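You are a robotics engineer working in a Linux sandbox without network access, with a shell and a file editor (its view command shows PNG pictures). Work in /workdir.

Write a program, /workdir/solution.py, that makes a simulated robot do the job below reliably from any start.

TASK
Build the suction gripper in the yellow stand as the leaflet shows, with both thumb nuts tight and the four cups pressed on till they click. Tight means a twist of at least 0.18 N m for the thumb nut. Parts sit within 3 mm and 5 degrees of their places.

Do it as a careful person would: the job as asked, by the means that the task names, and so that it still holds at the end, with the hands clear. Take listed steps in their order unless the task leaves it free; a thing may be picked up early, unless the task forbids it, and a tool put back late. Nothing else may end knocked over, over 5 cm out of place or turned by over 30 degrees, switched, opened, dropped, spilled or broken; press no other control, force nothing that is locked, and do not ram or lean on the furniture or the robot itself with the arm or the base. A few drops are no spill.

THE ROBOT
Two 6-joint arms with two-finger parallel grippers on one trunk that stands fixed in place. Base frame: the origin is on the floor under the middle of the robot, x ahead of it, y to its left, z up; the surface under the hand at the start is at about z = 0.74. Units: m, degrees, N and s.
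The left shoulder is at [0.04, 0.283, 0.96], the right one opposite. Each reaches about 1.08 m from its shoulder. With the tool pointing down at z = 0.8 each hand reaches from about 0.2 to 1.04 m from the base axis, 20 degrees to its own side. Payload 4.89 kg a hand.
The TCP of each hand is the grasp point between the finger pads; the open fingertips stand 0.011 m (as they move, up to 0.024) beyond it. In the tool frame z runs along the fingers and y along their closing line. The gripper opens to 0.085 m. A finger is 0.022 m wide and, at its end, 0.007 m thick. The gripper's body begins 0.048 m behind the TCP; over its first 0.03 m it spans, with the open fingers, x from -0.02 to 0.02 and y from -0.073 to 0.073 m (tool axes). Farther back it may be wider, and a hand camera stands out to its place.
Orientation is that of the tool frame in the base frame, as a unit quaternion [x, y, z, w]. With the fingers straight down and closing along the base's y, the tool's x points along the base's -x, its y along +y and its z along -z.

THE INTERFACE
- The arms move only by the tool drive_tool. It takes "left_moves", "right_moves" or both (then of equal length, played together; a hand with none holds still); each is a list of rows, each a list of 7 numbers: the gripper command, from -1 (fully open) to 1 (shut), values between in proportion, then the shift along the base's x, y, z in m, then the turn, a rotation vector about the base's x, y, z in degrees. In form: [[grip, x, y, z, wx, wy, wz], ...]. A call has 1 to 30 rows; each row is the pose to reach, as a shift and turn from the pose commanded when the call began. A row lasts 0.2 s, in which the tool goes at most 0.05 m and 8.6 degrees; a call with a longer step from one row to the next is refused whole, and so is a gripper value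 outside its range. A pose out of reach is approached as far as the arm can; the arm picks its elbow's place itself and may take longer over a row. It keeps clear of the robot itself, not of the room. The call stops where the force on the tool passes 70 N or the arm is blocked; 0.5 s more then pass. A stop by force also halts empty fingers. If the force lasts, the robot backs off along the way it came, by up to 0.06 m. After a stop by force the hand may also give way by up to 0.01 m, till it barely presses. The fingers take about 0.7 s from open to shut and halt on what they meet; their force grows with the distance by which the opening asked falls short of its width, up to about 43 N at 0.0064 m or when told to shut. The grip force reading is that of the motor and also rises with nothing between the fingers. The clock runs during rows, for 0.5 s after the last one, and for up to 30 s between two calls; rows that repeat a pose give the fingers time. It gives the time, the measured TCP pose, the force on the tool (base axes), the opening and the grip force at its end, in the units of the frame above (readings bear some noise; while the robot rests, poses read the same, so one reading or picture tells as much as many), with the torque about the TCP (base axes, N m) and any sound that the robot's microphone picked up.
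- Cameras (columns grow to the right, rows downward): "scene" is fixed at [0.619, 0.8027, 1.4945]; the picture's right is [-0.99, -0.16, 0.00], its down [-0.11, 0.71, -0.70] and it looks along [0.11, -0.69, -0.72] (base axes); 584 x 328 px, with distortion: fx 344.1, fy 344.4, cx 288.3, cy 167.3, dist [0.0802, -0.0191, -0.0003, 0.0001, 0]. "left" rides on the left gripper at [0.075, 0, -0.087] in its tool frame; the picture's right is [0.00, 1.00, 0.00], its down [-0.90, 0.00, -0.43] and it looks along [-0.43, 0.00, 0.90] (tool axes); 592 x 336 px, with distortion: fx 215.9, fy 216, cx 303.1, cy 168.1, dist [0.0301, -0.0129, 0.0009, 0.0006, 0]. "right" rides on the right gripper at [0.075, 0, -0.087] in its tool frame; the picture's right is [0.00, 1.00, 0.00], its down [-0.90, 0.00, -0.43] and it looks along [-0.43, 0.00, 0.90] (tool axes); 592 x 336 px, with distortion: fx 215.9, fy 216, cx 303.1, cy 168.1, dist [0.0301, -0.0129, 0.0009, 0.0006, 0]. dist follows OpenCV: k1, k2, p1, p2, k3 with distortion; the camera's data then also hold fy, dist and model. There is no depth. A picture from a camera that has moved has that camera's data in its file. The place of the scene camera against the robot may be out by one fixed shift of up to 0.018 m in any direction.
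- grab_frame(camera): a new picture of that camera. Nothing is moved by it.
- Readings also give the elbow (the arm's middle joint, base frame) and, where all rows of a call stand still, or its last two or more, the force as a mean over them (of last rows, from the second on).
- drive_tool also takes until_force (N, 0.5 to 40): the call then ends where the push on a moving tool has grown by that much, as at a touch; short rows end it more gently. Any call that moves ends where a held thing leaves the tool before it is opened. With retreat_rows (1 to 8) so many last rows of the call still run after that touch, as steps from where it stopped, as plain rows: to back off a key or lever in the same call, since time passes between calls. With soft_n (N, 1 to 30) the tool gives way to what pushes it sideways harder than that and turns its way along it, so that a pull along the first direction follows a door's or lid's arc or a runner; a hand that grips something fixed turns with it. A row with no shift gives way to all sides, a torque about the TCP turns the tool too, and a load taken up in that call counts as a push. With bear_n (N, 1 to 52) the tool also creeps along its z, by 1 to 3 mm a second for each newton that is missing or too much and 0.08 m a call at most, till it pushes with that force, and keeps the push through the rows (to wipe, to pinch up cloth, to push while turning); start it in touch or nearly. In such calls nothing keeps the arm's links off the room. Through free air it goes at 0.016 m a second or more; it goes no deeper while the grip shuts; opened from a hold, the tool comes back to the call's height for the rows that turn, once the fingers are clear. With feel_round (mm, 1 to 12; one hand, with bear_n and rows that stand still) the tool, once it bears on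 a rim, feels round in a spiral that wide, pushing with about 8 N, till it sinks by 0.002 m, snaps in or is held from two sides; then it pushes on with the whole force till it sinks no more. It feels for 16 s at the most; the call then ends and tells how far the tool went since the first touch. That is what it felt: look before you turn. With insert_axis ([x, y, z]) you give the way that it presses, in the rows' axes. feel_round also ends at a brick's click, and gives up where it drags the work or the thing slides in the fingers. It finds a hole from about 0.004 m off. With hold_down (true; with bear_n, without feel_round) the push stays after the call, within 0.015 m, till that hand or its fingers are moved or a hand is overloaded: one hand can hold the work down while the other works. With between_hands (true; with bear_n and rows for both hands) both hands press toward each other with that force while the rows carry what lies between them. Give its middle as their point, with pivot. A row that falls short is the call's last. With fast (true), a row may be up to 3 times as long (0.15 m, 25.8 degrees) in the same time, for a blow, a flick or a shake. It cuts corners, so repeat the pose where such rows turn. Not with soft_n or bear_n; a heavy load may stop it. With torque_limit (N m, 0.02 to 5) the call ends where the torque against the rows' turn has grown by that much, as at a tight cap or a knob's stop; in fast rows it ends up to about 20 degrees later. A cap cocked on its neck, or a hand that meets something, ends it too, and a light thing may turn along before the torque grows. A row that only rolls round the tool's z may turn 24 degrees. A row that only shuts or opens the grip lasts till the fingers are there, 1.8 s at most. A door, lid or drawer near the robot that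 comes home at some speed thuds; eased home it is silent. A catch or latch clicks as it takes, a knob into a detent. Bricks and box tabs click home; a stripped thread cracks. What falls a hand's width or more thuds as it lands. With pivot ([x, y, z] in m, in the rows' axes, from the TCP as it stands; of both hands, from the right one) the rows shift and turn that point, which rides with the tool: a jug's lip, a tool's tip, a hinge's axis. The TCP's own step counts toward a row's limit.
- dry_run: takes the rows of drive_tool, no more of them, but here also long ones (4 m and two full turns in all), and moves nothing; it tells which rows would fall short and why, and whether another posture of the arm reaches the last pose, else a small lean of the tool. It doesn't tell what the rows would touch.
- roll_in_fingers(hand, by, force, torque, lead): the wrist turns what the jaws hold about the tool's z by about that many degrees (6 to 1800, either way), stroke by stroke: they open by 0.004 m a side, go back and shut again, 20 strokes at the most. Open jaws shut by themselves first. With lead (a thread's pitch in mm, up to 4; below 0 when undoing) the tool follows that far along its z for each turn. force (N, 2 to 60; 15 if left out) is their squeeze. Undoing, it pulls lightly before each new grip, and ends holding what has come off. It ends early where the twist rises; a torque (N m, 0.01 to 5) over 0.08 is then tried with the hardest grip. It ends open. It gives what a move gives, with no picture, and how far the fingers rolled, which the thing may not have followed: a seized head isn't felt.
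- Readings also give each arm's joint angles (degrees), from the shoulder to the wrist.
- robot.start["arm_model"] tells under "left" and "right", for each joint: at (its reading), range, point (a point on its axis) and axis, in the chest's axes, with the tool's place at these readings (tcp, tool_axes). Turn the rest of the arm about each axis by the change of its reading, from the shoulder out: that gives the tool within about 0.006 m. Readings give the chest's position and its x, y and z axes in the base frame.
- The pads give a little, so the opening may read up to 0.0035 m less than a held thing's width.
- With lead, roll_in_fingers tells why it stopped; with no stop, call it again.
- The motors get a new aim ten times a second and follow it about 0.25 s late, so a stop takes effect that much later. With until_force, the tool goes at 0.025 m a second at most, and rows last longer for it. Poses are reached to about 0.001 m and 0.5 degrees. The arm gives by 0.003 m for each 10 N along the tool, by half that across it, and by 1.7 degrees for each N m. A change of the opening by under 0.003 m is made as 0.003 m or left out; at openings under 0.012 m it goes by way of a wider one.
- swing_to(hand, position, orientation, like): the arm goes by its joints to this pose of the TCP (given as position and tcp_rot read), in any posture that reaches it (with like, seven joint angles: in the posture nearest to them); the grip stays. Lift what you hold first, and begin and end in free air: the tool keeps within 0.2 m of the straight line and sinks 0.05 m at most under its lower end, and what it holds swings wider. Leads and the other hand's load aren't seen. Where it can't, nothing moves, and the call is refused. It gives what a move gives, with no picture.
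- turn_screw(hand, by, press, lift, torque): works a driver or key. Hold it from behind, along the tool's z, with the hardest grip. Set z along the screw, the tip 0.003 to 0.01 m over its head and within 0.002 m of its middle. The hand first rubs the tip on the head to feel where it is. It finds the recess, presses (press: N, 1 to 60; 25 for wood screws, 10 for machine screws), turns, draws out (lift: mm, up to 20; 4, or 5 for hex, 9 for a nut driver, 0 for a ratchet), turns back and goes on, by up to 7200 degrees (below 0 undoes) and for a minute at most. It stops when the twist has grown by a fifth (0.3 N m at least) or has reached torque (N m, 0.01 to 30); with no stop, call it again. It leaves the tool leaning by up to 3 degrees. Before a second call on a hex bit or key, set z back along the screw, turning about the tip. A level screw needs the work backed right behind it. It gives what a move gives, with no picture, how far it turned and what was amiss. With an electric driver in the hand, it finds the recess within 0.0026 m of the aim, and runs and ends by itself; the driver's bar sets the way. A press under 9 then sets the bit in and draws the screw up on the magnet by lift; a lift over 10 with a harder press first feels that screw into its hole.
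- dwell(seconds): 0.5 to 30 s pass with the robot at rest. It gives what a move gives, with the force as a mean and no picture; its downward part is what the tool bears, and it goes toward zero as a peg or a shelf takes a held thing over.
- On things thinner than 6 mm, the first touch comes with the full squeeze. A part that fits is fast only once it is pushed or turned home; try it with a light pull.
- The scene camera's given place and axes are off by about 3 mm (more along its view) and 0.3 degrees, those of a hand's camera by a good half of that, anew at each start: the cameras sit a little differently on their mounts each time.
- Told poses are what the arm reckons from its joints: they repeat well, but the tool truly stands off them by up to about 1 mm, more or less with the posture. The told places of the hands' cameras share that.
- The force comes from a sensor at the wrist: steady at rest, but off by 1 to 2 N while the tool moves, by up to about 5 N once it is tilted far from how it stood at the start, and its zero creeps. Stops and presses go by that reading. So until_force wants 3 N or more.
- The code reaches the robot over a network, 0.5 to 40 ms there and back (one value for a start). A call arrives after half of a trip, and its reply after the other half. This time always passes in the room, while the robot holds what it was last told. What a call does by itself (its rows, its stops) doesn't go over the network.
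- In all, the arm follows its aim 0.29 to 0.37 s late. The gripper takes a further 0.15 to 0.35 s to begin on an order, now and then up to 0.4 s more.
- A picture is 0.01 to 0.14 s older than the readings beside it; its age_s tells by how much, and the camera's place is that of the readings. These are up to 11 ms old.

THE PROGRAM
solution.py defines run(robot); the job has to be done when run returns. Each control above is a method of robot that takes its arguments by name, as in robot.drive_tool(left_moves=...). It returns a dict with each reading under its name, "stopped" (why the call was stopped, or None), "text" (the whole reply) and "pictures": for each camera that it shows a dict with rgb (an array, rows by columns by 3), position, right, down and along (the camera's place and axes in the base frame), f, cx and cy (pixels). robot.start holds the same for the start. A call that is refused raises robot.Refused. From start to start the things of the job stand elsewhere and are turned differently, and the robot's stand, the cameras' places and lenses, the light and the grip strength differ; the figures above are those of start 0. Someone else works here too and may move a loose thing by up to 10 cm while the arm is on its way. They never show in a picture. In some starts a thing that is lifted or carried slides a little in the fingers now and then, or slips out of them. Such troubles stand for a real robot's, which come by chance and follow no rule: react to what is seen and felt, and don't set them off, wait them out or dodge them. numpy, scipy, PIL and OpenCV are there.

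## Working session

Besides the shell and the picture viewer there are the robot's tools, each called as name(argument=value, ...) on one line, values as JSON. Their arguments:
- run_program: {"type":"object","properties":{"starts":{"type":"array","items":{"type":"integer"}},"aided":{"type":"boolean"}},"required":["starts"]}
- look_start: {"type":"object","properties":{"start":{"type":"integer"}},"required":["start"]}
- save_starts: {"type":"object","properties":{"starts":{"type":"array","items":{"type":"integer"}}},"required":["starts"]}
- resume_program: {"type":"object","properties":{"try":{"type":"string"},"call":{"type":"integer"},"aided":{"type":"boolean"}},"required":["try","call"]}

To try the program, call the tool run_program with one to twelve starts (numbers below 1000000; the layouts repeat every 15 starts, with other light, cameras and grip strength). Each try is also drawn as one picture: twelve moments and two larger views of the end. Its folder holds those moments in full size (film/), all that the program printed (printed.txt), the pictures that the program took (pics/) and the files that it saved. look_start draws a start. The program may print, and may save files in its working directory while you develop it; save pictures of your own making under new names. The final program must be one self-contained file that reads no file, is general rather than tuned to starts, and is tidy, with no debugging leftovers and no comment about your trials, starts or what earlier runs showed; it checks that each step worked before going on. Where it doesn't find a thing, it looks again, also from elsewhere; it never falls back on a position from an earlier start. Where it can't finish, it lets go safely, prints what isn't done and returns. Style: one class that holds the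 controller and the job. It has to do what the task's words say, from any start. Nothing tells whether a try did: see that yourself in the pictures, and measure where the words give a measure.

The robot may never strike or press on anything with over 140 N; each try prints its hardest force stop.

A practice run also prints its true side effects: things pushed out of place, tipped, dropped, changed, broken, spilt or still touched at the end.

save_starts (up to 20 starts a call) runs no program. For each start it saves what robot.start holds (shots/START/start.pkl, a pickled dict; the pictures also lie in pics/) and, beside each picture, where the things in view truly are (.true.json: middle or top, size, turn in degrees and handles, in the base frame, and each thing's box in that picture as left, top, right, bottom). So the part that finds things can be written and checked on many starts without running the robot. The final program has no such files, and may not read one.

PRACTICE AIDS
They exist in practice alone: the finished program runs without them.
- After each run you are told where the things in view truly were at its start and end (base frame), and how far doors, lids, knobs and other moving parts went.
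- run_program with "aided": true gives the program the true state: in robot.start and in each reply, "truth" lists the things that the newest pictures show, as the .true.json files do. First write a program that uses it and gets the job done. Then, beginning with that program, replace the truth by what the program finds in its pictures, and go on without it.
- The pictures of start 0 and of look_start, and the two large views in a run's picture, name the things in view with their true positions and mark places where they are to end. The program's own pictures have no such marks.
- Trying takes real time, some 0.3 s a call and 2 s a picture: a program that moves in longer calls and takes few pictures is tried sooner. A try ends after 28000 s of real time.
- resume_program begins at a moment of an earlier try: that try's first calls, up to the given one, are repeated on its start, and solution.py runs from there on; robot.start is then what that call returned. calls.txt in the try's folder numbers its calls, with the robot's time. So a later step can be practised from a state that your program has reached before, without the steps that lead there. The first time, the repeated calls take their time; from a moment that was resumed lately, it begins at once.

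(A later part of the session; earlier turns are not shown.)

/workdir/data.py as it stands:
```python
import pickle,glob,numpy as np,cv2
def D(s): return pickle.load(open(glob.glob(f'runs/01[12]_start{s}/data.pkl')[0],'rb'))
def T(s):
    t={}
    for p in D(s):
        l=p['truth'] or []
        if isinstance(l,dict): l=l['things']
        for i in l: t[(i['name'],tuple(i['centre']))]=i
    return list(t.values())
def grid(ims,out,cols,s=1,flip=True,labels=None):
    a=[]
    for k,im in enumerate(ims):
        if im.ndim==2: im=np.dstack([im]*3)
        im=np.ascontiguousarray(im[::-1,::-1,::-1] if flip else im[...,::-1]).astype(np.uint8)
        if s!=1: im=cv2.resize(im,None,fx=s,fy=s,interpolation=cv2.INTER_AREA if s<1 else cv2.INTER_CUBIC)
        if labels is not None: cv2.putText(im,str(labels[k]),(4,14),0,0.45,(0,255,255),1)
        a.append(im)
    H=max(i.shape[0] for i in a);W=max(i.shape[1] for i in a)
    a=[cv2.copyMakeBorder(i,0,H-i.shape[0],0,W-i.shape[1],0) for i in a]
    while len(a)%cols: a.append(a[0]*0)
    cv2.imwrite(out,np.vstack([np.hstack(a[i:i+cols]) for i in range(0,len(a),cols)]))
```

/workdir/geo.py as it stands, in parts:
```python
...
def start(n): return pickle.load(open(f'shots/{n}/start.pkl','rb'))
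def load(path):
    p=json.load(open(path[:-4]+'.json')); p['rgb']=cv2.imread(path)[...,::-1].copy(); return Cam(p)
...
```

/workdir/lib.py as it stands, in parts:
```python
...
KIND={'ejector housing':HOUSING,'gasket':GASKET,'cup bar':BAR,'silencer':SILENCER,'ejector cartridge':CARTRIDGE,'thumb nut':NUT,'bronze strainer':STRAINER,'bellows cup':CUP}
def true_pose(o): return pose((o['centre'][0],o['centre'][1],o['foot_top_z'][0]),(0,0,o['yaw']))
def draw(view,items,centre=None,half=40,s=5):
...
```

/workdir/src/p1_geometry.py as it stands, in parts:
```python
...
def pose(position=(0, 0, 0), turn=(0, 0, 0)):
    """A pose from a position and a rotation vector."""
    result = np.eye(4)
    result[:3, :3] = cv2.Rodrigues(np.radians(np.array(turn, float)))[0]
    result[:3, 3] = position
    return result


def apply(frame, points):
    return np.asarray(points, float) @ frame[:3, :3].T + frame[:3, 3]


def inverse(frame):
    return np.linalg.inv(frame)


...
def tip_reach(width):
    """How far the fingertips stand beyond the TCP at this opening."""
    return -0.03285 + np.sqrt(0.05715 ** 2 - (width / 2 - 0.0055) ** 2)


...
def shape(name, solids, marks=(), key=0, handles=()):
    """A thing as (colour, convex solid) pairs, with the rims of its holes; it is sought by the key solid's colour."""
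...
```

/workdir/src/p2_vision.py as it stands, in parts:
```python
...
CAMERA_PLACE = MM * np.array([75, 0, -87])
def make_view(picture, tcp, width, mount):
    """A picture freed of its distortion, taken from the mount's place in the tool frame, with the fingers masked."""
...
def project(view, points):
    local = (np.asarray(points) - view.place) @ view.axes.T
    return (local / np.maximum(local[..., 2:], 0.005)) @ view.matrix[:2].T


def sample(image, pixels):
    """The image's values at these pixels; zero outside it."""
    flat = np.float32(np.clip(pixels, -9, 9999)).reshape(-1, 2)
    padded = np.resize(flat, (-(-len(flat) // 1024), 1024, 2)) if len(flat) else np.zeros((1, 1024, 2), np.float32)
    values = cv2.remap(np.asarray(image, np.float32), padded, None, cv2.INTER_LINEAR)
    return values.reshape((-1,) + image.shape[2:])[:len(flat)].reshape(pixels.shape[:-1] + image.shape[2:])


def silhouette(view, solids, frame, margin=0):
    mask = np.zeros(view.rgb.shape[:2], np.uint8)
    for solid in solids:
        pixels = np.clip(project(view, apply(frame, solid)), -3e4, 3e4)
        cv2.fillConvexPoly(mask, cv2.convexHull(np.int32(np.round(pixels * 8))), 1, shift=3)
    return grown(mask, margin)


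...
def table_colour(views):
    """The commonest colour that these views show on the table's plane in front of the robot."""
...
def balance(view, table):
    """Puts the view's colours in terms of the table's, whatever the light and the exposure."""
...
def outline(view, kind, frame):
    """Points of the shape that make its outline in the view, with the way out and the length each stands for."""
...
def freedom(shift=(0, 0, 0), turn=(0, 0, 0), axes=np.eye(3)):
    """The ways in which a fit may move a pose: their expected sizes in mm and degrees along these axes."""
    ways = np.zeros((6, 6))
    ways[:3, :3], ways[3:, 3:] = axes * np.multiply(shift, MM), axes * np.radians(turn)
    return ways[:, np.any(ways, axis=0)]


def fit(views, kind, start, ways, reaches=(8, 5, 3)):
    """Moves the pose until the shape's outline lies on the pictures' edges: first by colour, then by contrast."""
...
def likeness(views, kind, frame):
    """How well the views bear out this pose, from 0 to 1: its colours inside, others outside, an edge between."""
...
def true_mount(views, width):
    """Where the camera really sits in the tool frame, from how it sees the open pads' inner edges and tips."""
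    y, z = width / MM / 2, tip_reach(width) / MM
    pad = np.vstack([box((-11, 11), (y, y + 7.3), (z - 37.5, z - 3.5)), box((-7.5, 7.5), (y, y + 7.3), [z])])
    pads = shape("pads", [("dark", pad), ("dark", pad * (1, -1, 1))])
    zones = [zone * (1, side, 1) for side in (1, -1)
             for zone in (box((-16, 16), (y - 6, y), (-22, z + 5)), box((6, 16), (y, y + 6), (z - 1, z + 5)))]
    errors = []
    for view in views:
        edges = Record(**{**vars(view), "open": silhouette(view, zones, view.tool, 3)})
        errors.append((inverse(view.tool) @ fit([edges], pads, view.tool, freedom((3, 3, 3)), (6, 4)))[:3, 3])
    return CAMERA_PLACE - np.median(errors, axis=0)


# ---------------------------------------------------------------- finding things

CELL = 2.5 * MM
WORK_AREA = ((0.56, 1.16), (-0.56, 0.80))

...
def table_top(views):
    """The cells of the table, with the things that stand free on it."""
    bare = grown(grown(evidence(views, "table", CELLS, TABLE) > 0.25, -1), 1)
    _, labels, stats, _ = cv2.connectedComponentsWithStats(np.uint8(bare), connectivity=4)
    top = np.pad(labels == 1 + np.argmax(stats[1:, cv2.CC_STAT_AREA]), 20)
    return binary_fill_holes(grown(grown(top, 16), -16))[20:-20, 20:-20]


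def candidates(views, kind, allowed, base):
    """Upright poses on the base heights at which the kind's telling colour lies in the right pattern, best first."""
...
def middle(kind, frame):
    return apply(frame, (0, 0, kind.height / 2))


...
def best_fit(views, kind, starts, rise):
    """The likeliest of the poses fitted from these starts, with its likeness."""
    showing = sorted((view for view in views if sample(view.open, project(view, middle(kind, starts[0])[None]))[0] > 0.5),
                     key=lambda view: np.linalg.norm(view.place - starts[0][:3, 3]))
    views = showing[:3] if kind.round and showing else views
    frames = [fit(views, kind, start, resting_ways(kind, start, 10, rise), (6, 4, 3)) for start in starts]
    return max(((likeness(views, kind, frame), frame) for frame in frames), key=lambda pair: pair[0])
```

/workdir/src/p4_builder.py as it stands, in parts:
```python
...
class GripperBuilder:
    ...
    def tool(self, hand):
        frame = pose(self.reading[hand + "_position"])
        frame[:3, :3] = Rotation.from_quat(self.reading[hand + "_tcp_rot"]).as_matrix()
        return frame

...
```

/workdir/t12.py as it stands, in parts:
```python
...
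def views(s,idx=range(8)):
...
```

```bash
cd /workdir && cat > t14.py <<'E'
from t12 import *
np.set_printoptions(suppress=True,precision=1,linewidth=200)
for s in (15,14):
    d=D(s); tt=T(s); V=views(s,range(8))
    for i,v in enumerate(V):
        E=[]
        for o in tt:
            k=KIND.get(o['name'])
            if k in (CUP,CARTRIDGE,SILENCER,NUT):
                f=fit([v],k,true_pose(o),freedom((10,10,0)),(8,6,4,3))
                if likeness([v],k,f)>0.3: E.append((f-true_pose(o))[:2,3]*1000)
        print(s,i,d[i]['age_s'],np.round(d[i]['p'],4).tolist(),*E[:7])
E
python3 t14.py; head -12 runs/012_start15/calls.txt; sed -n '/^def run/,$p' runs/012_start15/solution.py | head -20
```

```text
15 0 0.071 [0.7154, 0.4507, 0.9525] [  5.9 -10.6] [ 2.7 -1.1] [-0.9 -8.6]
15 1 0.092 [0.8802, 0.4499, 0.9841] [  1.6 -12.6] [-2.1 -2. ] [ 1.5 -6.3]
15 2 0.093 [0.8607, 0.1323, 0.9874] [-1.  -3.6] [ 0.8 -8.1] [ 0.3 -1.2] [-3.5 -6.2]
15 3 0.071 [0.7147, 0.1499, 0.953] [ 3.9 -3.7] [ 0.2 -8.2] [1.5 4. ] [ 5.6 -0.2] [-2.1 -3.3] [-0.9 -7.6] [ 1.9 -7.7]
15 4 0.065 [0.7153, -0.2998, 0.9527] [ 0.8 -0.7] [4.2 0.4] [ 1.8 -0.2] [1.2 0.2] [ 1.1 -0.7]
15 5 0.086 [0.88, -0.2996, 0.9837] [ 1.5 -1.4] [ 0.8 -1.6]
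15 6 0.086 [0.8606, -0.0623, 0.9875] [ 0.3 -0.8] [ 1.1 -1.3] [3.4 0.5]
15 7 0.084 [0.7146, -0.0797, 0.953] [-0.2 -1.5] [ 0.4 -0.2] [ 1.9 -2. ] [ 2.  -0.3] [ 1.  -0.2] [ 0.8 -0.2] [ 0.5 -1.1]
14 0 0.132 [0.7147, 0.4508, 0.9527] [ 2.3 -1.8] [ 2.1 -0.5] [ 0.6 -0.7] [2.8 1.4]
14 1 0.11 [0.88, 0.4506, 0.9836] [ 2.6 -0.9] [ 3.2 -2.3]
14 2 0.113 [0.8602, 0.1329, 0.9877] [-0.5 -0.4] [ 0.4 -1. ] [ 0.4 -2. ]
14 3 0.115 [0.7146, 0.1505, 0.9531] [1.7 0.8] [0.4 0.1] [-0.8  1. ] [ 0.1 -0.9] [-1.8 -1.2] [ 1.1 -0.3] [0.6 0.5]
14 4 0.122 [0.7147, -0.2998, 0.9527] [-0.3 -0.4] [3.1 4.9] [1.  1.9] [1.4 2.6] [1.3 0. ]
14 5 0.133 [0.8799, -0.2999, 0.9833] [1.7 3.5] [1.1 2.3]
14 6 0.135 [0.8603, -0.0621, 0.9872] [-0.2 -1.3] [1.4 1.2] [1.8 0.7]
14 7 0.113 [0.7146, -0.0796, 0.9533] [0.5 0.7] [2.2 3.9] [0.9 0.6] [1.1 0.4] [3.6 1.3] [1.1 0.3] [ 1.9 -0.6]
1 1.2 s drive_tool
2 3.9 s drive_tool
3 3.9 s grab_frame
4 5.8 s drive_tool
5 5.8 s grab_frame
6 8.4 s drive_tool
7 8.5 s grab_frame
8 10.3 s drive_tool
9 10.4 s grab_frame
10 12.6 s drive_tool
11 14.7 s drive_tool
12 14.7 s grab_frame
def run(robot):
    y=Y(robot); data=[]; truth={}
    def snap(h,tag):
        r=robot.grab_frame(camera=h); p=dict(r['pictures'][h])
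        p.update(hand=h,tag=tag,p=y.last[h+'_position'],q=y.last[h+'_tcp_rot'],w=y.last[h+'_gripper_width'],cp=y.p[h].copy(),cq=y.R[h].as_quat(),truth=r.get('truth'),joints=y.last[h+'_joint angles'])
        data.append(p)
        t=r.get('truth') or []
        if isinstance(t,dict): t=t.get('things',[])
        for i in t: truth[(i['name'],tuple(i['centre']))]=i
    def look(h,cam,R,tag):
        y.go(h,np.array(cam)-R.apply(CAMP),R,w=0.085,settle=2); snap(h,tag)
    y.go('right',[0.6,-0.4,1.05])
    for cam,pitch,yaw in [((0.64,0.45,1.04),0,0),((0.78,0.45,1.04),20,0),((0.76,0.15,1.04),22,-10),((0.64,0.15,1.04),0,0)]:
        look('left',cam,ori(yaw,pitch),'survey')
    y.go('left',[0.6,0.4,1.05],ori())
    for cam,pitch,yaw in [((0.64,-0.3,1.04),0,0),((0.78,-0.3,1.04),20,0),((0.76,-0.08,1.04),22,10),((0.64,-0.08,1.04),0,0)]:
        look('right',cam,ori(yaw,pitch),'survey')
    T=list(truth.values()); print(len(T),sorted(t['name'] for t in T))
    for h,sg in (('right',-1),('left',1)):
        seen=set()
```

```bash
cd /workdir && cat > t15.py <<'E'
from t12 import *
from scipy.optimize import least_squares
np.set_printoptions(suppress=True,precision=2,linewidth=200)
R={}
for s in map(int,sys.argv[1:]):
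    d=D(s); tt=T(s); V=views(s,range(len(d)))
    for h in SIDE:
        obs=[]
        for p,v in zip(d,V):
            if p['hand']!=h: continue
            for o in tt:
                k=KIND.get(o['name'])
                if k in (CUP,CARTRIDGE,SILENCER,NUT):
                    g=true_pose(o)
                    if sample(v.open,project(v,middle(k,g)[None]))[0]<0.5 or np.linalg.norm(v.place-g[:3,3])>0.5: continue
                    f=fit([v],k,g,freedom((10,10,0)),(8,6,4,3))
                    if likeness([v],k,f)>0.4: obs.append((v,middle(k,g),project(v,middle(k,f))))
        def r(x):
            out=[]
            for v,P,u in obs:
                Rt=v.tool[:3,:3]; ax=Rotation.from_rotvec(x[:3],degrees=True).as_matrix()@v.axes
                # turn/scale so that the pads stay where they are seen
                tip=apply(v.tool,(0,0,0.005)); l=(tip-v.place)@v.axes.T; l2=l*[1,1,1+x[3]/100]; place=tip-l2@ax
                q=(P+[x[5]*MM,x[6]*MM,x[7]*MM]-place)@ax.T; q=q[:2]/q[2]; q=q*(1+x[3]/100+x[4]/100*(q@q))*216+[303.1,168.1]
                out.append(q-u)
            return np.r_[np.concatenate(out),x[7]*2]
        sol=least_squares(r,np.zeros(8),loss='soft_l1',f_scale=0.4); R[s,h]=sol.x
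        print(s,h,len(obs),'rot',sol.x[:3],'f%% %.2f k1%% %.2f'%tuple(sol.x[3:5]),'off',sol.x[5:],'res %.2f -> %.2f'%(np.median(abs(r(np.zeros(8)))),np.median(abs(sol.fun))))
E
(python3 t15.py 1 2 3 4 5 6 7 8 > /tmp/a.txt 2>&1 &  python3 t15.py 9 10 11 12 13 14 15 > /tmp/b.txt 2>&1; wait; cat /tmp/a.txt /tmp/b.txt)
```

```text
1 left 10 rot [0.16 0.06 0.03] f% -0.11 k1% 0.08 off [1.12 0.1  0.03] res 0.36 -> 0.06
1 right 29 rot [-0.04 -0.15 -0.11] f% 0.36 k1% -0.19 off [-0.16 -0.45  0.17] res 0.56 -> 0.25
2 left 21 rot [-0.08 -0.06 -0.25] f% 0.03 k1% -0.26 off [-0.12  0.59 -0.28] res 0.37 -> 0.15
2 right 23 rot [-0.12  0.24 -0.11] f% 0.77 k1% -0.27 off [ 0.99 -1.03 -0.06] res 0.56 -> 0.26
3 left 18 rot [-0.12  0.02  0.09] f% 0.30 k1% 0.08 off [-0.08 -0.32 -0.01] res 0.41 -> 0.15
3 right 26 rot [-0.05 -0.24  0.21] f% -0.02 k1% 0.04 off [0.24 0.15 0.71] res 0.53 -> 0.20
4 left 27 rot [ 0.06 -0.12  0.09] f% 0.18 k1% -0.08 off [0.27 0.17 0.16] res 0.37 -> 0.22
4 right 26 rot [ 0.26  0.2  -0.26] f% -0.40 k1% -0.24 off [-0.13 -0.52 -0.51] res 0.79 -> 0.32
5 left 16 rot [-0.03  0.11  0.13] f% 0.12 k1% -0.22 off [-0.69 -0.72  0.  ] res 0.51 -> 0.16
5 right 26 rot [-0.18 -0.1   0.19] f% 0.15 k1% 0.14 off [0.3  0.33 0.06] res 0.44 -> 0.25
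6 left 28 rot [ 0.01 -0.24  0.06] f% -0.29 k1% 0.06 off [-0.02  0.32  0.07] res 0.46 -> 0.27
6 right 30 rot [-0.15 -0.37 -0.07] f% -0.12 k1% 0.20 off [-0.58  0.27  0.07] res 0.63 -> 0.23
7 left 35 rot [ 0.01 -0.1  -0.01] f% -0.04 k1% -0.02 off [-0.18  0.58 -0.02] res 0.28 -> 0.25
7 right 22 rot [ 0.43  0.35 -0.05] f% -0.45 k1% 0.15 off [ 0.09 -0.21  0.1 ] res 0.86 -> 0.19
8 left 12 rot [ 0.02 -0.29  0.15] f% 0.37 k1% -0.06 off [ 0.24 -0.56  0.01] res 0.85 -> 0.17
8 right 27 rot [-0.09  0.1  -0.16] f% 0.51 k1% 0.33 off [-0.08 -0.27  0.07] res 0.41 -> 0.22
9 left 19 rot [-0.04 -0.03  0.2 ] f% 0.18 k1% -0.04 off [-0.04 -0.23  0.28] res 0.57 -> 0.25
9 right 25 rot [ 0.17 -0.05  0.24] f% 0.31 k1% 0.17 off [ 0.47 -0.24  0.68] res 0.43 -> 0.26
10 left 15 rot [-0.1   0.01  0.19] f% 0.09 k1% 0.03 off [-0.12 -0.6   0.13] res 0.34 -> 0.17
10 right 26 rot [-0.19 -0.03  0.08] f% 0.55 k1% 0.17 off [-0.17  0.16  0.01] res 0.41 -> 0.19
11 left 20 rot [-0.13  0.04  0.09] f% 0.36 k1% -0.26 off [-0.71 -0.41  0.34] res 0.35 -> 0.12
11 right 26 rot [ 0.04 -0.13  0.34] f% 0.29 k1% 0.27 off [ 0.43 -0.89  0.44] res 0.78 -> 0.20
12 left 14 rot [-0.16  0.09 -0.03] f% 0.47 k1% 0.02 off [ 0.09 -0.48  0.15] res 0.28 -> 0.21
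12 right 29 rot [-0.13 -0.02  0.14] f% 0.21 k1% 0.07 off [-0.16 -0.09  0.44] res 0.37 -> 0.25
13 left 29 rot [ 0.02 -0.18  0.1 ] f% -0.24 k1% 0.14 off [-0.17 -0.26  0.05] res 0.58 -> 0.14
13 right 31 rot [-0.12  0.22 -0.17] f% -0.06 k1% 0.27 off [ 0.2  -0.08  0.07] res 0.55 -> 0.35
14 left 42 rot [ 0.07  0.21 -0.41] f% 0.20 k1% -0.07 off [-0.18 -0.35 -0.27] res 0.67 -> 0.25
14 right 23 rot [-0.35  0.09 -0.02] f% 0.08 k1% 0.50 off [0.2  0.12 0.05] res 0.77 -> 0.21
15 left 28 rot [-0.14 -0.19 -0.33] f% 2.61 k1% 0.01 off [-1.23 -1.14  0.87] res 1.84 -> 0.37
15 right 31 rot [-0.13 -0.39  0.16] f% -0.19 k1% 0.47 off [0.13 0.57 0.08] res 0.69 -> 0.29
```

save_starts(starts=[15,16,17,18,19,20,21,22,23,24,25,26,27,28,29,30,45,60,1000,77777])

```text
shots/15: start.pkl, pics/000_scene.true.json, pics/000_right.true.json, pics/000_left.true.json
shots/16: start.pkl, pics/000_scene.true.json, pics/000_right.true.json, pics/000_left.true.json
shots/17: start.pkl, pics/000_scene.true.json, pics/000_right.true.json, pics/000_left.true.json
shots/18: start.pkl, pics/000_scene.true.json, pics/000_right.true.json, pics/000_left.true.json
shots/19: start.pkl, pics/000_scene.true.json, pics/000_right.true.json, pics/000_left.true.json
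shots/20: start.pkl, pics/000_scene.true.json, pics/000_right.true.json, pics/000_left.true.json
shots/21: start.pkl, pics/000_scene.true.json, pics/000_right.true.json, pics/000_left.true.json
shots/22: start.pkl, pics/000_scene.true.json, pics/000_right.true.json, pics/000_left.true.json
shots/23: start.pkl, pics/000_scene.true.json, pics/000_right.true.json, pics/000_left.true.json
shots/24: start.pkl, pics/000_scene.true.json, pics/000_right.true.json, pics/000_left.true.json
shots/25: start.pkl, pics/000_scene.true.json, pics/000_right.true.json, pics/000_left.true.json
shots/26: start.pkl, pics/000_scene.true.json, pics/000_right.true.json, pics/000_left.true.json
shots/27: start.pkl, pics/000_scene.true.json, pics/000_right.true.json, pics/000_left.true.json
shots/28: start.pkl, pics/000_scene.true.json, pics/000_right.true.json, pics/000_left.true.json
shots/29: start.pkl, pics/000_scene.true.json, pics/000_right.true.json, pics/000_left.true.json
shots/30: start.pkl, pics/000_scene.true.json, pics/000_right.true.json, pics/000_left.true.json
shots/45: start.pkl, pics/000_scene.true.json, pics/000_right.true.json, pics/000_left.true.json
shots/60: start.pkl, pics/000_scene.true.json, pics/000_right.true.json, pics/000_left.true.json
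shots/1000: start.pkl, pics/000_scene.true.json, pics/000_right.true.json, pics/000_left.true.json
shots/77777: start.pkl, pics/000_scene.true.json, pics/000_right.true.json, pics/000_left.true.json
```

```bash
cd /workdir && cat runs/012_start15/pics/003_left.json; ls shots/15 shots/15/pics; python3 - <<'E'
import pickle
for s in [15,16,17,18,19,20,30,45,1000,77777]:
    d=pickle.load(open(f'shots/{s}/start.pkl','rb'))
    print(s,[(p['f'],p['fy'],p['cx'],p['cy'],p['rgb'].shape[:2],p['dist'][0]) for k,p in d['pictures'].items() if k!='scene'])
E
```

```text
{"position": [0.639, 0.4501, 1.0397], "right": [0.0024, 1.0, 0.0004], "down": [0.9021, -0.0023, 0.4315], "along": [0.4315, -0.0006, -0.9021], "f": 215.9, "cx": 303.1, "cy": 168.1, "fy": 216.0, "dist": [0.0301, -0.0129, 0.0009, 0.0006, 0], "model": "radial", "age_s": 0.071}shots/15:
pics
start.pkl

shots/15/pics:
000_left.json
000_left.png
000_left.true.json
000_right.json
000_right.png
000_right.true.json
000_scene.json
000_scene.png
000_scene.true.json
15 [(215.9, 216.0, 303.1, 168.1, (336, 592), np.float64(0.0301)), (215.9, 216.0, 303.1, 168.1, (336, 592), np.float64(0.0301))]
16 [(215.9, 216.0, 303.1, 168.1, (336, 592), np.float64(0.0301)), (215.9, 216.0, 303.1, 168.1, (336, 592), np.float64(0.0301))]
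17 [(215.9, 216.0, 303.1, 168.1, (336, 592), np.float64(0.0301)), (215.9, 216.0, 303.1, 168.1, (336, 592), np.float64(0.0301))]
18 [(215.9, 216.0, 303.1, 168.1, (336, 592), np.float64(0.0301)), (215.9, 216.0, 303.1, 168.1, (336, 592), np.float64(0.0301))]
19 [(215.9, 216.0, 303.1, 168.1, (336, 592), np.float64(0.0301)), (215.9, 216.0, 303.1, 168.1, (336, 592), np.float64(0.0301))]
20 [(215.9, 216.0, 303.1, 168.1, (336, 592), np.float64(0.0301)), (215.9, 216.0, 303.1, 168.1, (336, 592), np.float64(0.0301))]
30 [(215.9, 216.0, 303.1, 168.1, (336, 592), np.float64(0.0301)), (215.9, 216.0, 303.1, 168.1, (336, 592), np.float64(0.0301))]
45 [(215.9, 216.0, 303.1, 168.1, (336, 592), np.float64(0.0301)), (215.9, 216.0, 303.1, 168.1, (336, 592), np.float64(0.0301))]
1000 [(215.9, 216.0, 303.1, 168.1, (336, 592), np.float64(0.0301)), (215.9, 216.0, 303.1, 168.1, (336, 592), np.float64(0.0301))]
77777 [(215.9, 216.0, 303.1, 168.1, (336, 592), np.float64(0.0301)), (215.9, 216.0, 303.1, 168.1, (336, 592), np.float64(0.0301))]
```

```bash
cd /workdir && cat > t16.py <<'E'
from lib import *
import json,sys
from scipy.optimize import least_squares
np.set_printoptions(suppress=True,precision=2,linewidth=200)
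for s in [15,16,17,18,19,20,21,22,23,24,25,26,27,28,29,30,45,60,1000,77777]:
    d=pickle.load(open(f'shots/{s}/start.pkl','rb')); out=[]
    for h in SIDE:
        tt=json.load(open(f'shots/{s}/pics/000_{h}.true.json')); tt=tt['things'] if isinstance(tt,dict) else tt
        v=make_view(d['pictures'][h],d[h+'_position'],d[h+'_gripper_width'],CAMERA_PLACE); balance(v,table_colour([v]))
        m=true_mount([v],d[h+'_gripper_width']); v.place=apply(v.tool,m); obs=[]
        for o in tt:
            k=KIND.get(o['name'])
            if k in (CUP,CARTRIDGE,SILENCER,NUT,GASKET):
                g=true_pose(o)
                if sample(v.open,project(v,middle(k,g)[None]))[0]<0.5: continue
                f=fit([v],k,g,freedom((10,10,0)),(8,6,4,3))
                if likeness([v],k,f)>0.2: obs.append((project(v,middle(k,g))-[303.1,168.1],project(v,middle(k,f))-[303.1,168.1]))
        if len(obs)<3: out.append('%s n=%d'%(h,len(obs))); continue
        a,b=np.array(obs).transpose(1,0,2)
        r=lambda x:(a*(1+x[0]/100)+x[1:3]+np.radians(x[3])*a[:,::-1]*[-1,1]-b).ravel()
        sol=least_squares(r,np.zeros(4),loss='soft_l1',f_scale=0.4)
        out.append('%s n=%d f%% %.1f shift %s rot %.2f res %.2f mount %s'%(h,len(obs),sol.x[0],sol.x[1:3],sol.x[3],np.median(abs(sol.fun)),(m-CAMERA_PLACE)*1000))
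    print(s,*out)
E
python3 t16.py
```

```text
15 left n=6 f% 1.5 shift [-1.49 -0.26] rot -0.31 res 0.31 mount [ 0.88  0.42 -0.2 ] right n=6 f% -0.4 shift [-0.21  0.75] rot 0.20 res 0.08 mount [ 0.38  1.31 -0.16]
16 left n=2 right n=7 f% 0.2 shift [-1.11 -0.22] rot 0.32 res 0.27 mount [-0.38  1.17  0.31]
17 left n=8 f% 0.0 shift [-0.16  0.18] rot -0.06 res 0.29 mount [0.52 0.08 0.8 ] right n=8 f% 0.7 shift [-0.31  0.75] rot -0.14 res 0.22 mount [-0.56 -2.43 -0.16]
18 left n=6 f% 0.2 shift [-0.06 -0.43] rot -0.05 res 0.15 mount [-1.18 -0.15 -1.91] right n=6 f% 0.0 shift [-0.38 -0.77] rot 0.07 res 0.26 mount [-2.1   1.56  0.82]
19 left n=10 f% 0.3 shift [-0.6  -0.12] rot -0.04 res 0.16 mount [-2.5  -0.14 -0.87] right n=6 f% 0.3 shift [0.23 0.25] rot -0.06 res 0.09 mount [ 0.48  1.36 -1.79]
20 left n=8 f% 0.2 shift [-0.75 -0.39] rot -0.15 res 0.15 mount [ 0.27 -0.96 -1.11] right n=8 f% 0.2 shift [-0.61  0.1 ] rot -0.22 res 0.18 mount [-0.84  0.23 -1.94]
21 left n=9 f% -0.2 shift [-0.11 -0.27] rot 0.19 res 0.19 mount [-0.8   0.21 -0.51] right n=7 f% 0.0 shift [-1.07 -1.05] rot 0.13 res 0.11 mount [ 1.29 -0.06 -0.12]
22 left n=6 f% -0.2 shift [-0.2 -0.9] rot 0.13 res 0.22 mount [-3.01  1.06  0.04] right n=8 f% 0.2 shift [0.14 0.09] rot -0.21 res 0.22 mount [-1.61 -0.02  2.84]
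23 left n=9 f% -0.1 shift [-0.09 -0.33] rot -0.13 res 0.11 mount [-0.5   0.53 -2.01] right n=8 f% -0.0 shift [-0.41 -0.43] rot -0.04 res 0.19 mount [ 0.26 -1.39 -2.29]
24 left n=7 f% -0.2 shift [0.59 0.08] rot 0.19 res 0.15 mount [-0.27  1.43 -1.45] right n=4 f% 1.0 shift [ 0.25 -0.17] rot 0.55 res 0.12 mount [ 0.16  0.86 -0.18]
25 left n=9 f% 0.3 shift [-0.31  0.03] rot 0.07 res 0.17 mount [-0.41  0.95 -1.24] right n=6 f% 0.3 shift [-0.05  0.3 ] rot 0.04 res 0.15 mount [ 1.23  1.95 -4.63]
26 left n=5 f% 0.5 shift [-0.8   0.26] rot -0.12 res 0.22 mount [-1.69 -0.02  3.36] right n=6 f% -0.1 shift [-0.57 -0.18] rot -0.08 res 0.18 mount [-1.4   0.27  0.74]
27 left n=7 f% -0.1 shift [ 0.13 -0.02] rot -0.25 res 0.14 mount [-1.81 -1.05 -0.99] right n=7 f% -0.1 shift [-0.82 -0.42] rot -0.11 res 0.11 mount [ 1.11  1.61 -0.72]
28 left n=7 f% -0.1 shift [-0.28  0.1 ] rot -0.38 res 0.18 mount [ 0.15 -0.19 -1.27] right n=8 f% 0.2 shift [-0.12  0.24] rot -0.13 res 0.16 mount [ 0.2   0.41 -1.85]
29 left n=9 f% 0.2 shift [-0.73 -0.18] rot -0.09 res 0.16 mount [-0.72  1.68 -0.81] right n=6 f% 0.2 shift [-0.    0.21] rot 0.08 res 0.33 mount [-0.36  0.5  -4.1 ]
30 left n=7 f% 0.2 shift [-0.49 -0.37] rot -0.05 res 0.15 mount [-0.56  1.37  0.79] right n=6 f% 0.1 shift [-0.18 -0.93] rot -0.04 res 0.14 mount [-1.48 -0.68  2.01]
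45 left n=8 f% 0.1 shift [-1.23 -0.07] rot -0.09 res 0.20 mount [ 0.03 -0.15 -4.99] right n=5 f% 0.4 shift [-0.01 -0.35] rot 0.15 res 0.05 mount [-1.46 -0.74  0.73]
60 left n=8 f% -0.0 shift [ 0.  -0.1] rot -0.14 res 0.13 mount [-1.54 -1.91  1.53] right n=6 f% -0.1 shift [-0.26  0.14] rot 0.11 res 0.08 mount [0.71 0.17 1.11]
1000 left n=9 f% -0.0 shift [-1.03 -0.17] rot -0.24 res 0.28 mount [ 0.22 -1.25 -2.31] right n=6 f% -0.2 shift [ 0.53 -0.44] rot 0.04 res 0.12 mount [-2.77 -0.25  0.91]
77777 left n=10 f% -0.1 shift [ 0.05 -0.1 ] rot -0.04 res 0.12 mount [ 2.34 -0.16 -5.39] right n=5 f% 0.2 shift [-0.46  0.04] rot -0.01 res 0.12 mount [ 1.68 -1.   -1.91]
```

```bash
cd /workdir && python3 - <<'E'
s=open('src/p2_vision.py').read()
old=s[s.index("    errors = []\n    for view in views:"):s.index("# ---------------------------------------------------------------- finding things")]
new='''    errors = []
    for view in views:
        frame = view.tool
        for margin, reaches in ((24, (16, 12)), (12, (8, 6)), (3, (4,))):
            edges = Record(**{**vars(view), "open": silhouette(view, zones, frame, margin)})
            frame = fit([edges], pads, frame, freedom((4, 4, 4)), reaches)
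        errors.append((inverse(view.tool) @ frame)[:3, 3])
    return CAMERA_PLACE - np.median(errors, axis=0)


'''
open('src/p2_vision.py','w').write(s.replace(old,new))
E
cat > t17.py <<'E'
from lib import *
np.set_printoptions(suppress=True,precision=2,linewidth=200)
rng=np.random.default_rng(0)
for s in (15,14,1,5,9):
    d=D(s)
    for P in (d[:4],d[4:8]):
        out=[]
        for off in ([0,0,0],[0,0,7],[0,0,-7],[5,0,0],[-5,0,-4],[0,5,3]):
            V=[make_view(p,p['p'],p['w'],CAMERA_PLACE+np.array(off)*MM) for p in P]; t=table_colour(V)
            for v in V: balance(v,t)
            out.append((true_mount(V,P[0]['w'])-CAMERA_PLACE)*1000+off)
        print(s,out[0],'spread',np.abs(np.array(out)-out[0]).max(1))
E
python3 t17.py; python3 t15.py 15
```

```text
15 [-2.52  2.39  4.48] spread [0.   4.16 4.34 0.02 2.5  4.62]
15 [ 0.49  1.32 -0.23] spread [0.   0.02 1.8  1.79 0.03 0.03]
14 [-1.97 -0.97 -1.73] spread [0.   1.09 2.25 1.2  1.11 1.1 ]
14 [-0.46  0.25 -0.3 ] spread [0.   0.   2.   1.89 0.02 0.04]
1 [-2.04  0.46 -0.38] spread [0.   0.01 0.02 0.05 0.01 0.02]
1 [-1.07  0.8  -3.53] spread [0.   0.06 0.06 1.45 0.04 0.02]
5 [-0.72 -1.3   0.61] spread [0.   0.01 4.32 3.44 0.01 4.48]
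5 [-1.42 -0.21  1.69] spread [0.   0.06 0.05 0.04 0.02 0.05]
9 [ 1.02  0.65 -2.19] spread [0.   0.01 0.04 3.08 0.01 0.05]
9 [ 0.42  1.4  -1.2 ] spread [0.   0.04 0.02 0.21 0.04 0.04]
15 left 24 rot [-0.25 -0.03 -0.25] f% 0.70 k1% -0.00 off [ 0.22 -0.2   0.2 ] res 0.83 -> 0.28
15 right 31 rot [-0.12 -0.38  0.16] f% -0.16 k1% 0.47 off [0.13 0.56 0.09] res 0.65 -> 0.26
```

```bash
cd /workdir && cat > t18.py <<'E'
from lib import *
ims=[]
for s,sl in ((15,slice(0,4)),(14,slice(0,4)),(5,slice(0,4))):
    P=D(s)[sl]; V=[make_view(p,p['p'],p['w'],CAMERA_PLACE) for p in P]; t=table_colour(V)
    for v in V: balance(v,t)
    m=true_mount(V,P[0]['w']); v=V[0]; v.rgb=np.max([u.rgb for u in V],0); v.place=apply(v.tool,m)
    w=P[0]['w']; y, z = w / MM / 2, tip_reach(w) / MM
    pad = np.vstack([box((-11, 11), (y, y + 7.3), (z - 37.5, z - 3.5)), box((-7.5, 7.5), (y, y + 7.3), [z])])
    pads = shape("pads", [("dark", pad), ("dark", pad * (1, -1, 1))])
    for sg in (-1,1): ims.append(draw(v,[(pads,v.tool)],apply(v.tool,(0,sg*0.046,-0.002)),40,4))
    print(s,v.rgb[215:262:6,190].mean(1).round(2), v.rgb[220,200:235:3].mean(1).round(2))
grid(ims,'pics/a.png',4,flip=False)
E
python3 t18.py
```

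```text
15 [0.4  0.64 0.63 0.36 0.27 0.28 0.27 0.29] [0.27 0.3  0.31 0.31 0.32 0.35 0.34 1.44 1.53 1.53 1.53 1.52]
14 [0.25 0.29 0.8  0.8  0.79 0.3  0.18 0.24] [0.79 0.71 0.29 0.34 0.35 0.35 0.36 0.38 0.38 0.37 1.14 1.22]
5 [1.46 0.38 0.18 0.51 0.53 0.53 0.38 0.36] [0.56 0.54 0.55 0.38 0.24 0.28 0.29 0.31 0.3  0.32 1.02 1.44]
```

View /workdir/pics/a.png

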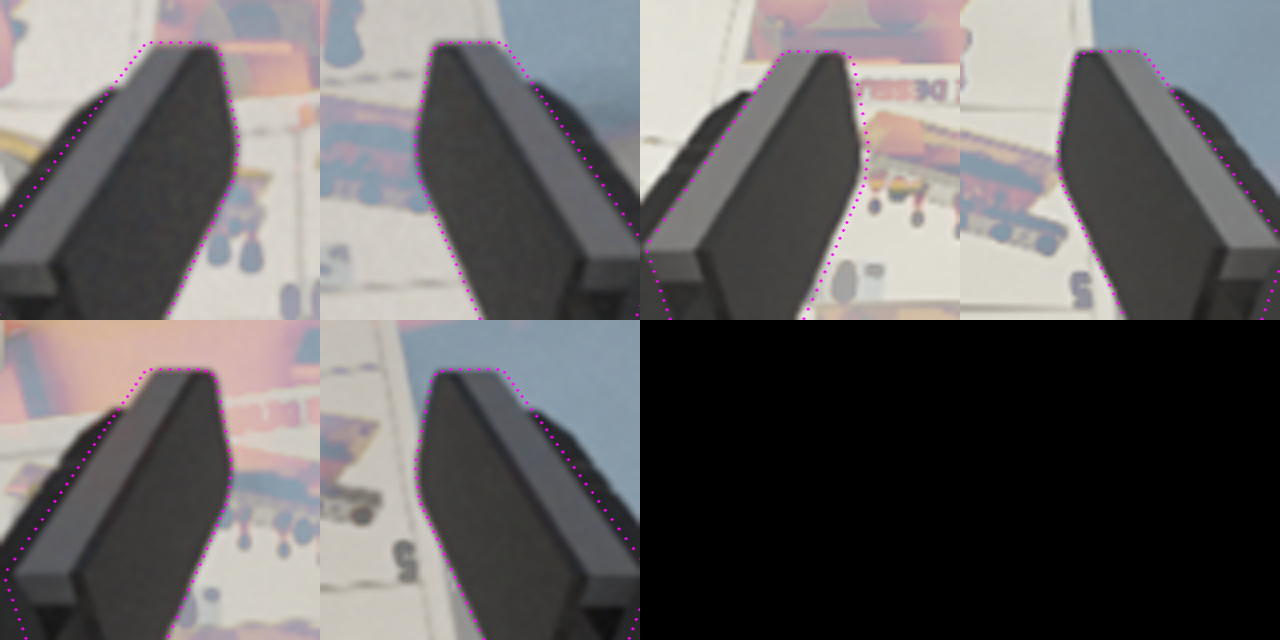

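```bash
cd /workdir && python3 - <<'E'
s=open('src/p2_vision.py').read()
old=s[s.index("    errors = []\n    for view in views:"):s.index("# ---------------------------------------------------------------- finding things")]
new='''    first = views[0]
    edges = outline(first, pads, first.tool)
    edges = edges[sample(silhouette(first, zones, first.tool, 1), project(first, edges[:, :3])) > 0.5]
    brightest = np.clip(np.max([view.rgb.mean(axis=2) for view in views], axis=0), 0.4, 0.9)
    shifts = MM * np.mgrid[-10:11, -8:9, -12:13].reshape(3, -1).T
    pixels = project(first, edges[:, :3] + (shifts @ first.tool[:3, :3].T)[:, None])
    contrast = sum(np.sign(gap) * sample(brightest, pixels + gap * edges[:, 3:5]) for gap in (-3, -1, 1, 3))
    errors = []
    for view in views:
        frame = view.tool @ pose(shifts[np.argmax(contrast.mean(axis=1))])
        inner = Record(**{**vars(view), "open": silhouette(view, zones, frame, 4)})
        errors.append((inverse(view.tool) @ fit([inner], pads, frame, freedom((3, 3, 3)), ()))[:3, 3])
    return CAMERA_PLACE - np.median(errors, axis=0)


'''
open('src/p2_vision.py','w').write(s.replace(old,new))
E
time python3 t17.py; python3 t15.py 15
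```

```text
15 [-2.7   2.3   4.68] spread [0.   0.   0.01 0.   0.01 0.  ]
15 [ 0.47  1.31 -0.17] spread [0.   0.   0.01 0.01 0.01 0.01]
14 [-2.76 -0.55 -0.59] spread [0.   0.01 0.   0.   0.   0.  ]
14 [-0.49  0.26 -0.29] spread [0.   0.01 0.01 0.01 0.03 0.  ]
1 [-2.05  0.46 -0.39] spread [0.   0.   0.01 0.   0.01 0.01]
1 [-1.03  0.79 -3.51] spread [0.   0.01 0.02 0.01 0.02 0.01]
5 [-0.69 -1.3   0.63] spread [0.   0.   0.01 0.01 0.   0.  ]
5 [-1.41 -0.21  1.72] spread [0.   0.02 0.   0.03 0.04 0.02]
9 [ 1.02  0.64 -2.18] spread [0.   0.   0.01 0.   0.01 0.  ]
9 [ 0.44  1.4  -1.17] spread [0.   0.01 0.02 0.02 0.   0.  ]
15 left 24 rot [-0.18 -0.06 -0.28] f% 0.71 k1% -0.15 off [ 0.45 -0.29  0.15] res 0.87 -> 0.30
15 right 31 rot [-0.12 -0.38  0.16] f% -0.16 k1% 0.42 off [0.12 0.55 0.07] res 0.67 -> 0.28
real	0m9.299s
user	0m9.544s
sys	0m0.880s
```

```bash
cd /workdir && cat > t19.py <<'E'
from t12 import *
np.set_printoptions(suppress=True,precision=2,linewidth=200)
for s in map(int,sys.argv[1:]):
    V=views(s); tt=T(s); top=table_top(V); out=[]
    for k in (STRAINER,NUT,CARTRIDGE):
        tr=[true_pose(o) for o in tt if KIND.get(o['name']) is k]; out.append('|')
        for c in candidates(V,k,top,TABLE)[:len(tr)+5]:
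            l,f=best_fit(V,k,[c],3); e=min(np.linalg.norm((f-g)[:3,3]) for g in tr)*1000
            if e<8 or l>0.08: out.append('%.2f'%l+('' if e<3 else '(%.0f)'%e if e<20 else 'X(%.2f,%.2f)'%tuple(f[:2,3])))
    print(s,*out)
E
(python3 t19.py 1 2 3 4 5 6 7 8 > /tmp/a.txt 2>&1 &  python3 t19.py 9 10 11 12 13 14 15 > /tmp/b.txt 2>&1; wait; cat /tmp/a.txt /tmp/b.txt)
```

```text
1 | 0.36 0.28 0.20 0.09(16) 0.11X(0.69,0.66) | 0.53 0.10X(0.89,0.70) 0.09X(0.75,0.65) 0.17X(0.88,0.64) 0.36 0.08X(0.87,0.76) | 0.51 0.35(4) 0.18X(0.66,0.71) 0.15X(0.90,0.67)
2 | 0.34 0.29 0.29 0.27 0.09X(0.81,0.27) | 0.39 0.44 0.18X(0.88,0.58) 0.19X(0.89,0.66) 0.14X(0.92,0.38) 0.09X(0.77,0.60) 0.12X(0.99,0.25) | 0.58 0.45 0.18X(0.66,0.66)
3 | 0.31 0.23 0.28 0.12X(0.69,0.61) | 0.48 0.33 0.10X(0.75,0.60) 0.12X(0.88,0.58) | 0.50 0.51 0.22X(0.66,0.66)
4 | 0.41 0.44 0.40 0.45 0.19X(0.69,0.66) 0.09X(0.84,-0.02) | 0.60 0.61 0.12X(0.89,0.72) 0.23X(0.89,0.63) 0.10X(1.02,0.50) 0.17X(0.92,0.38) | 0.50 0.42 0.19X(0.66,0.71) 0.15X(0.89,0.66)
5 | 0.24 0.36 0.27 0.23 0.17X(0.69,0.61) 0.09X(0.70,0.67) 0.10X(0.79,0.25) 0.14X(0.69,0.61) | 0.51 0.50 0.12X(0.89,0.58) 0.09X(0.87,0.69) 0.12X(0.91,0.58) 0.10X(0.77,0.60) | 0.44 0.43 0.20X(0.66,0.66)
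6 | 0.36X(0.69,0.61) 0.33 0.27 0.35 0.10X(0.68,-0.10) | 0.58 0.17X(0.88,0.58) 0.40 0.21X(0.88,0.66) 0.13X(0.96,0.28) 0.11X(0.98,0.42) | 0.54 0.52 0.19X(0.66,0.66)
7 | 0.42X(0.69,0.76) 0.24 0.29 0.20(3) 0.25(6) | 0.37 0.36 0.14X(0.98,0.34) 0.14X(0.94,0.20) 0.12X(0.95,0.34) 0.17X(0.98,0.19) | 0.51 0.47 0.08X(0.90,0.79)
8 | 0.32 0.33 0.23(3) 0.18X(0.69,0.61) 0.10X(0.81,0.27) 0.08(16) 0.11X(0.70,0.62) | 0.46 0.16X(0.89,0.58) 0.19X(0.89,0.66) 0.35 0.12X(0.88,0.20) 0.10X(0.77,0.60) | 0.58 0.50 0.17X(0.66,0.66)
9 | 0.26 0.25 0.24 0.16 0.33X(0.69,0.61) | 0.42 0.14X(0.88,0.58) 0.12X(0.77,0.60) 0.12X(0.92,0.33) | 0.44 0.39 0.18X(0.66,0.66)
10 | 0.26 0.25 0.25 0.13 0.34X(0.69,0.80) 0.09X(0.70,0.17) 0.09X(0.76,0.45) | 0.40(3) 0.22 0.11X(0.94,0.53) | 0.46 0.27
11 | 0.30 0.27 0.29 0.26 0.08X(0.82,0.28) 0.10X(0.69,0.61) 0.10X(0.78,0.23) | 0.51 0.17X(0.88,0.58) 0.31 0.22X(0.88,0.66) 0.10X(0.77,0.60) | 0.49(3) 0.41 0.18X(0.66,0.66)
12 | 0.41 0.27 0.18 0.21X(0.69,0.61) 0.18X(0.69,0.61) | 0.45 0.45 0.16X(0.89,0.58) 0.17X(0.89,0.66) 0.11X(0.77,0.60) | 0.48 0.17X(0.66,0.66) 0.48
13 | 0.37 0.30 0.37 0.29 0.09X(0.69,0.70) 0.16X(0.83,0.28) 0.08X(0.70,0.74) | 0.62 0.46 0.13X(0.89,0.76) 0.14X(0.89,0.69) 0.17X(0.68,0.34) 0.23X(0.91,0.69) 0.11X(0.70,0.34) | 0.50 0.46 0.14X(0.66,0.76)
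14 | 0.33 0.29 0.20 0.16X(0.69,0.70) 0.30X(0.69,0.71) 0.11X(0.69,0.77) 0.09X(0.69,0.74) 0.08X(0.75,0.40) | 0.51 0.52 0.13X(0.88,0.76) 0.17X(0.88,0.69) 0.12X(0.88,0.31) 0.23X(0.91,0.69) 0.10X(0.89,0.70) | 0.44 0.49 0.14X(0.66,0.76) 0.18X(0.89,0.72)
15 | 0.29 0.29 0.22 0.29 0.15X(0.69,0.70) 0.24X(0.69,0.71) 0.09X(0.88,0.23) | 0.49 0.37 0.13X(0.89,0.76) 0.14X(0.89,0.69) 0.15X(0.93,0.39) 0.15X(0.92,0.24) 0.20X(0.89,0.78) | 0.48 0.45 0.11X(0.66,0.76)
```

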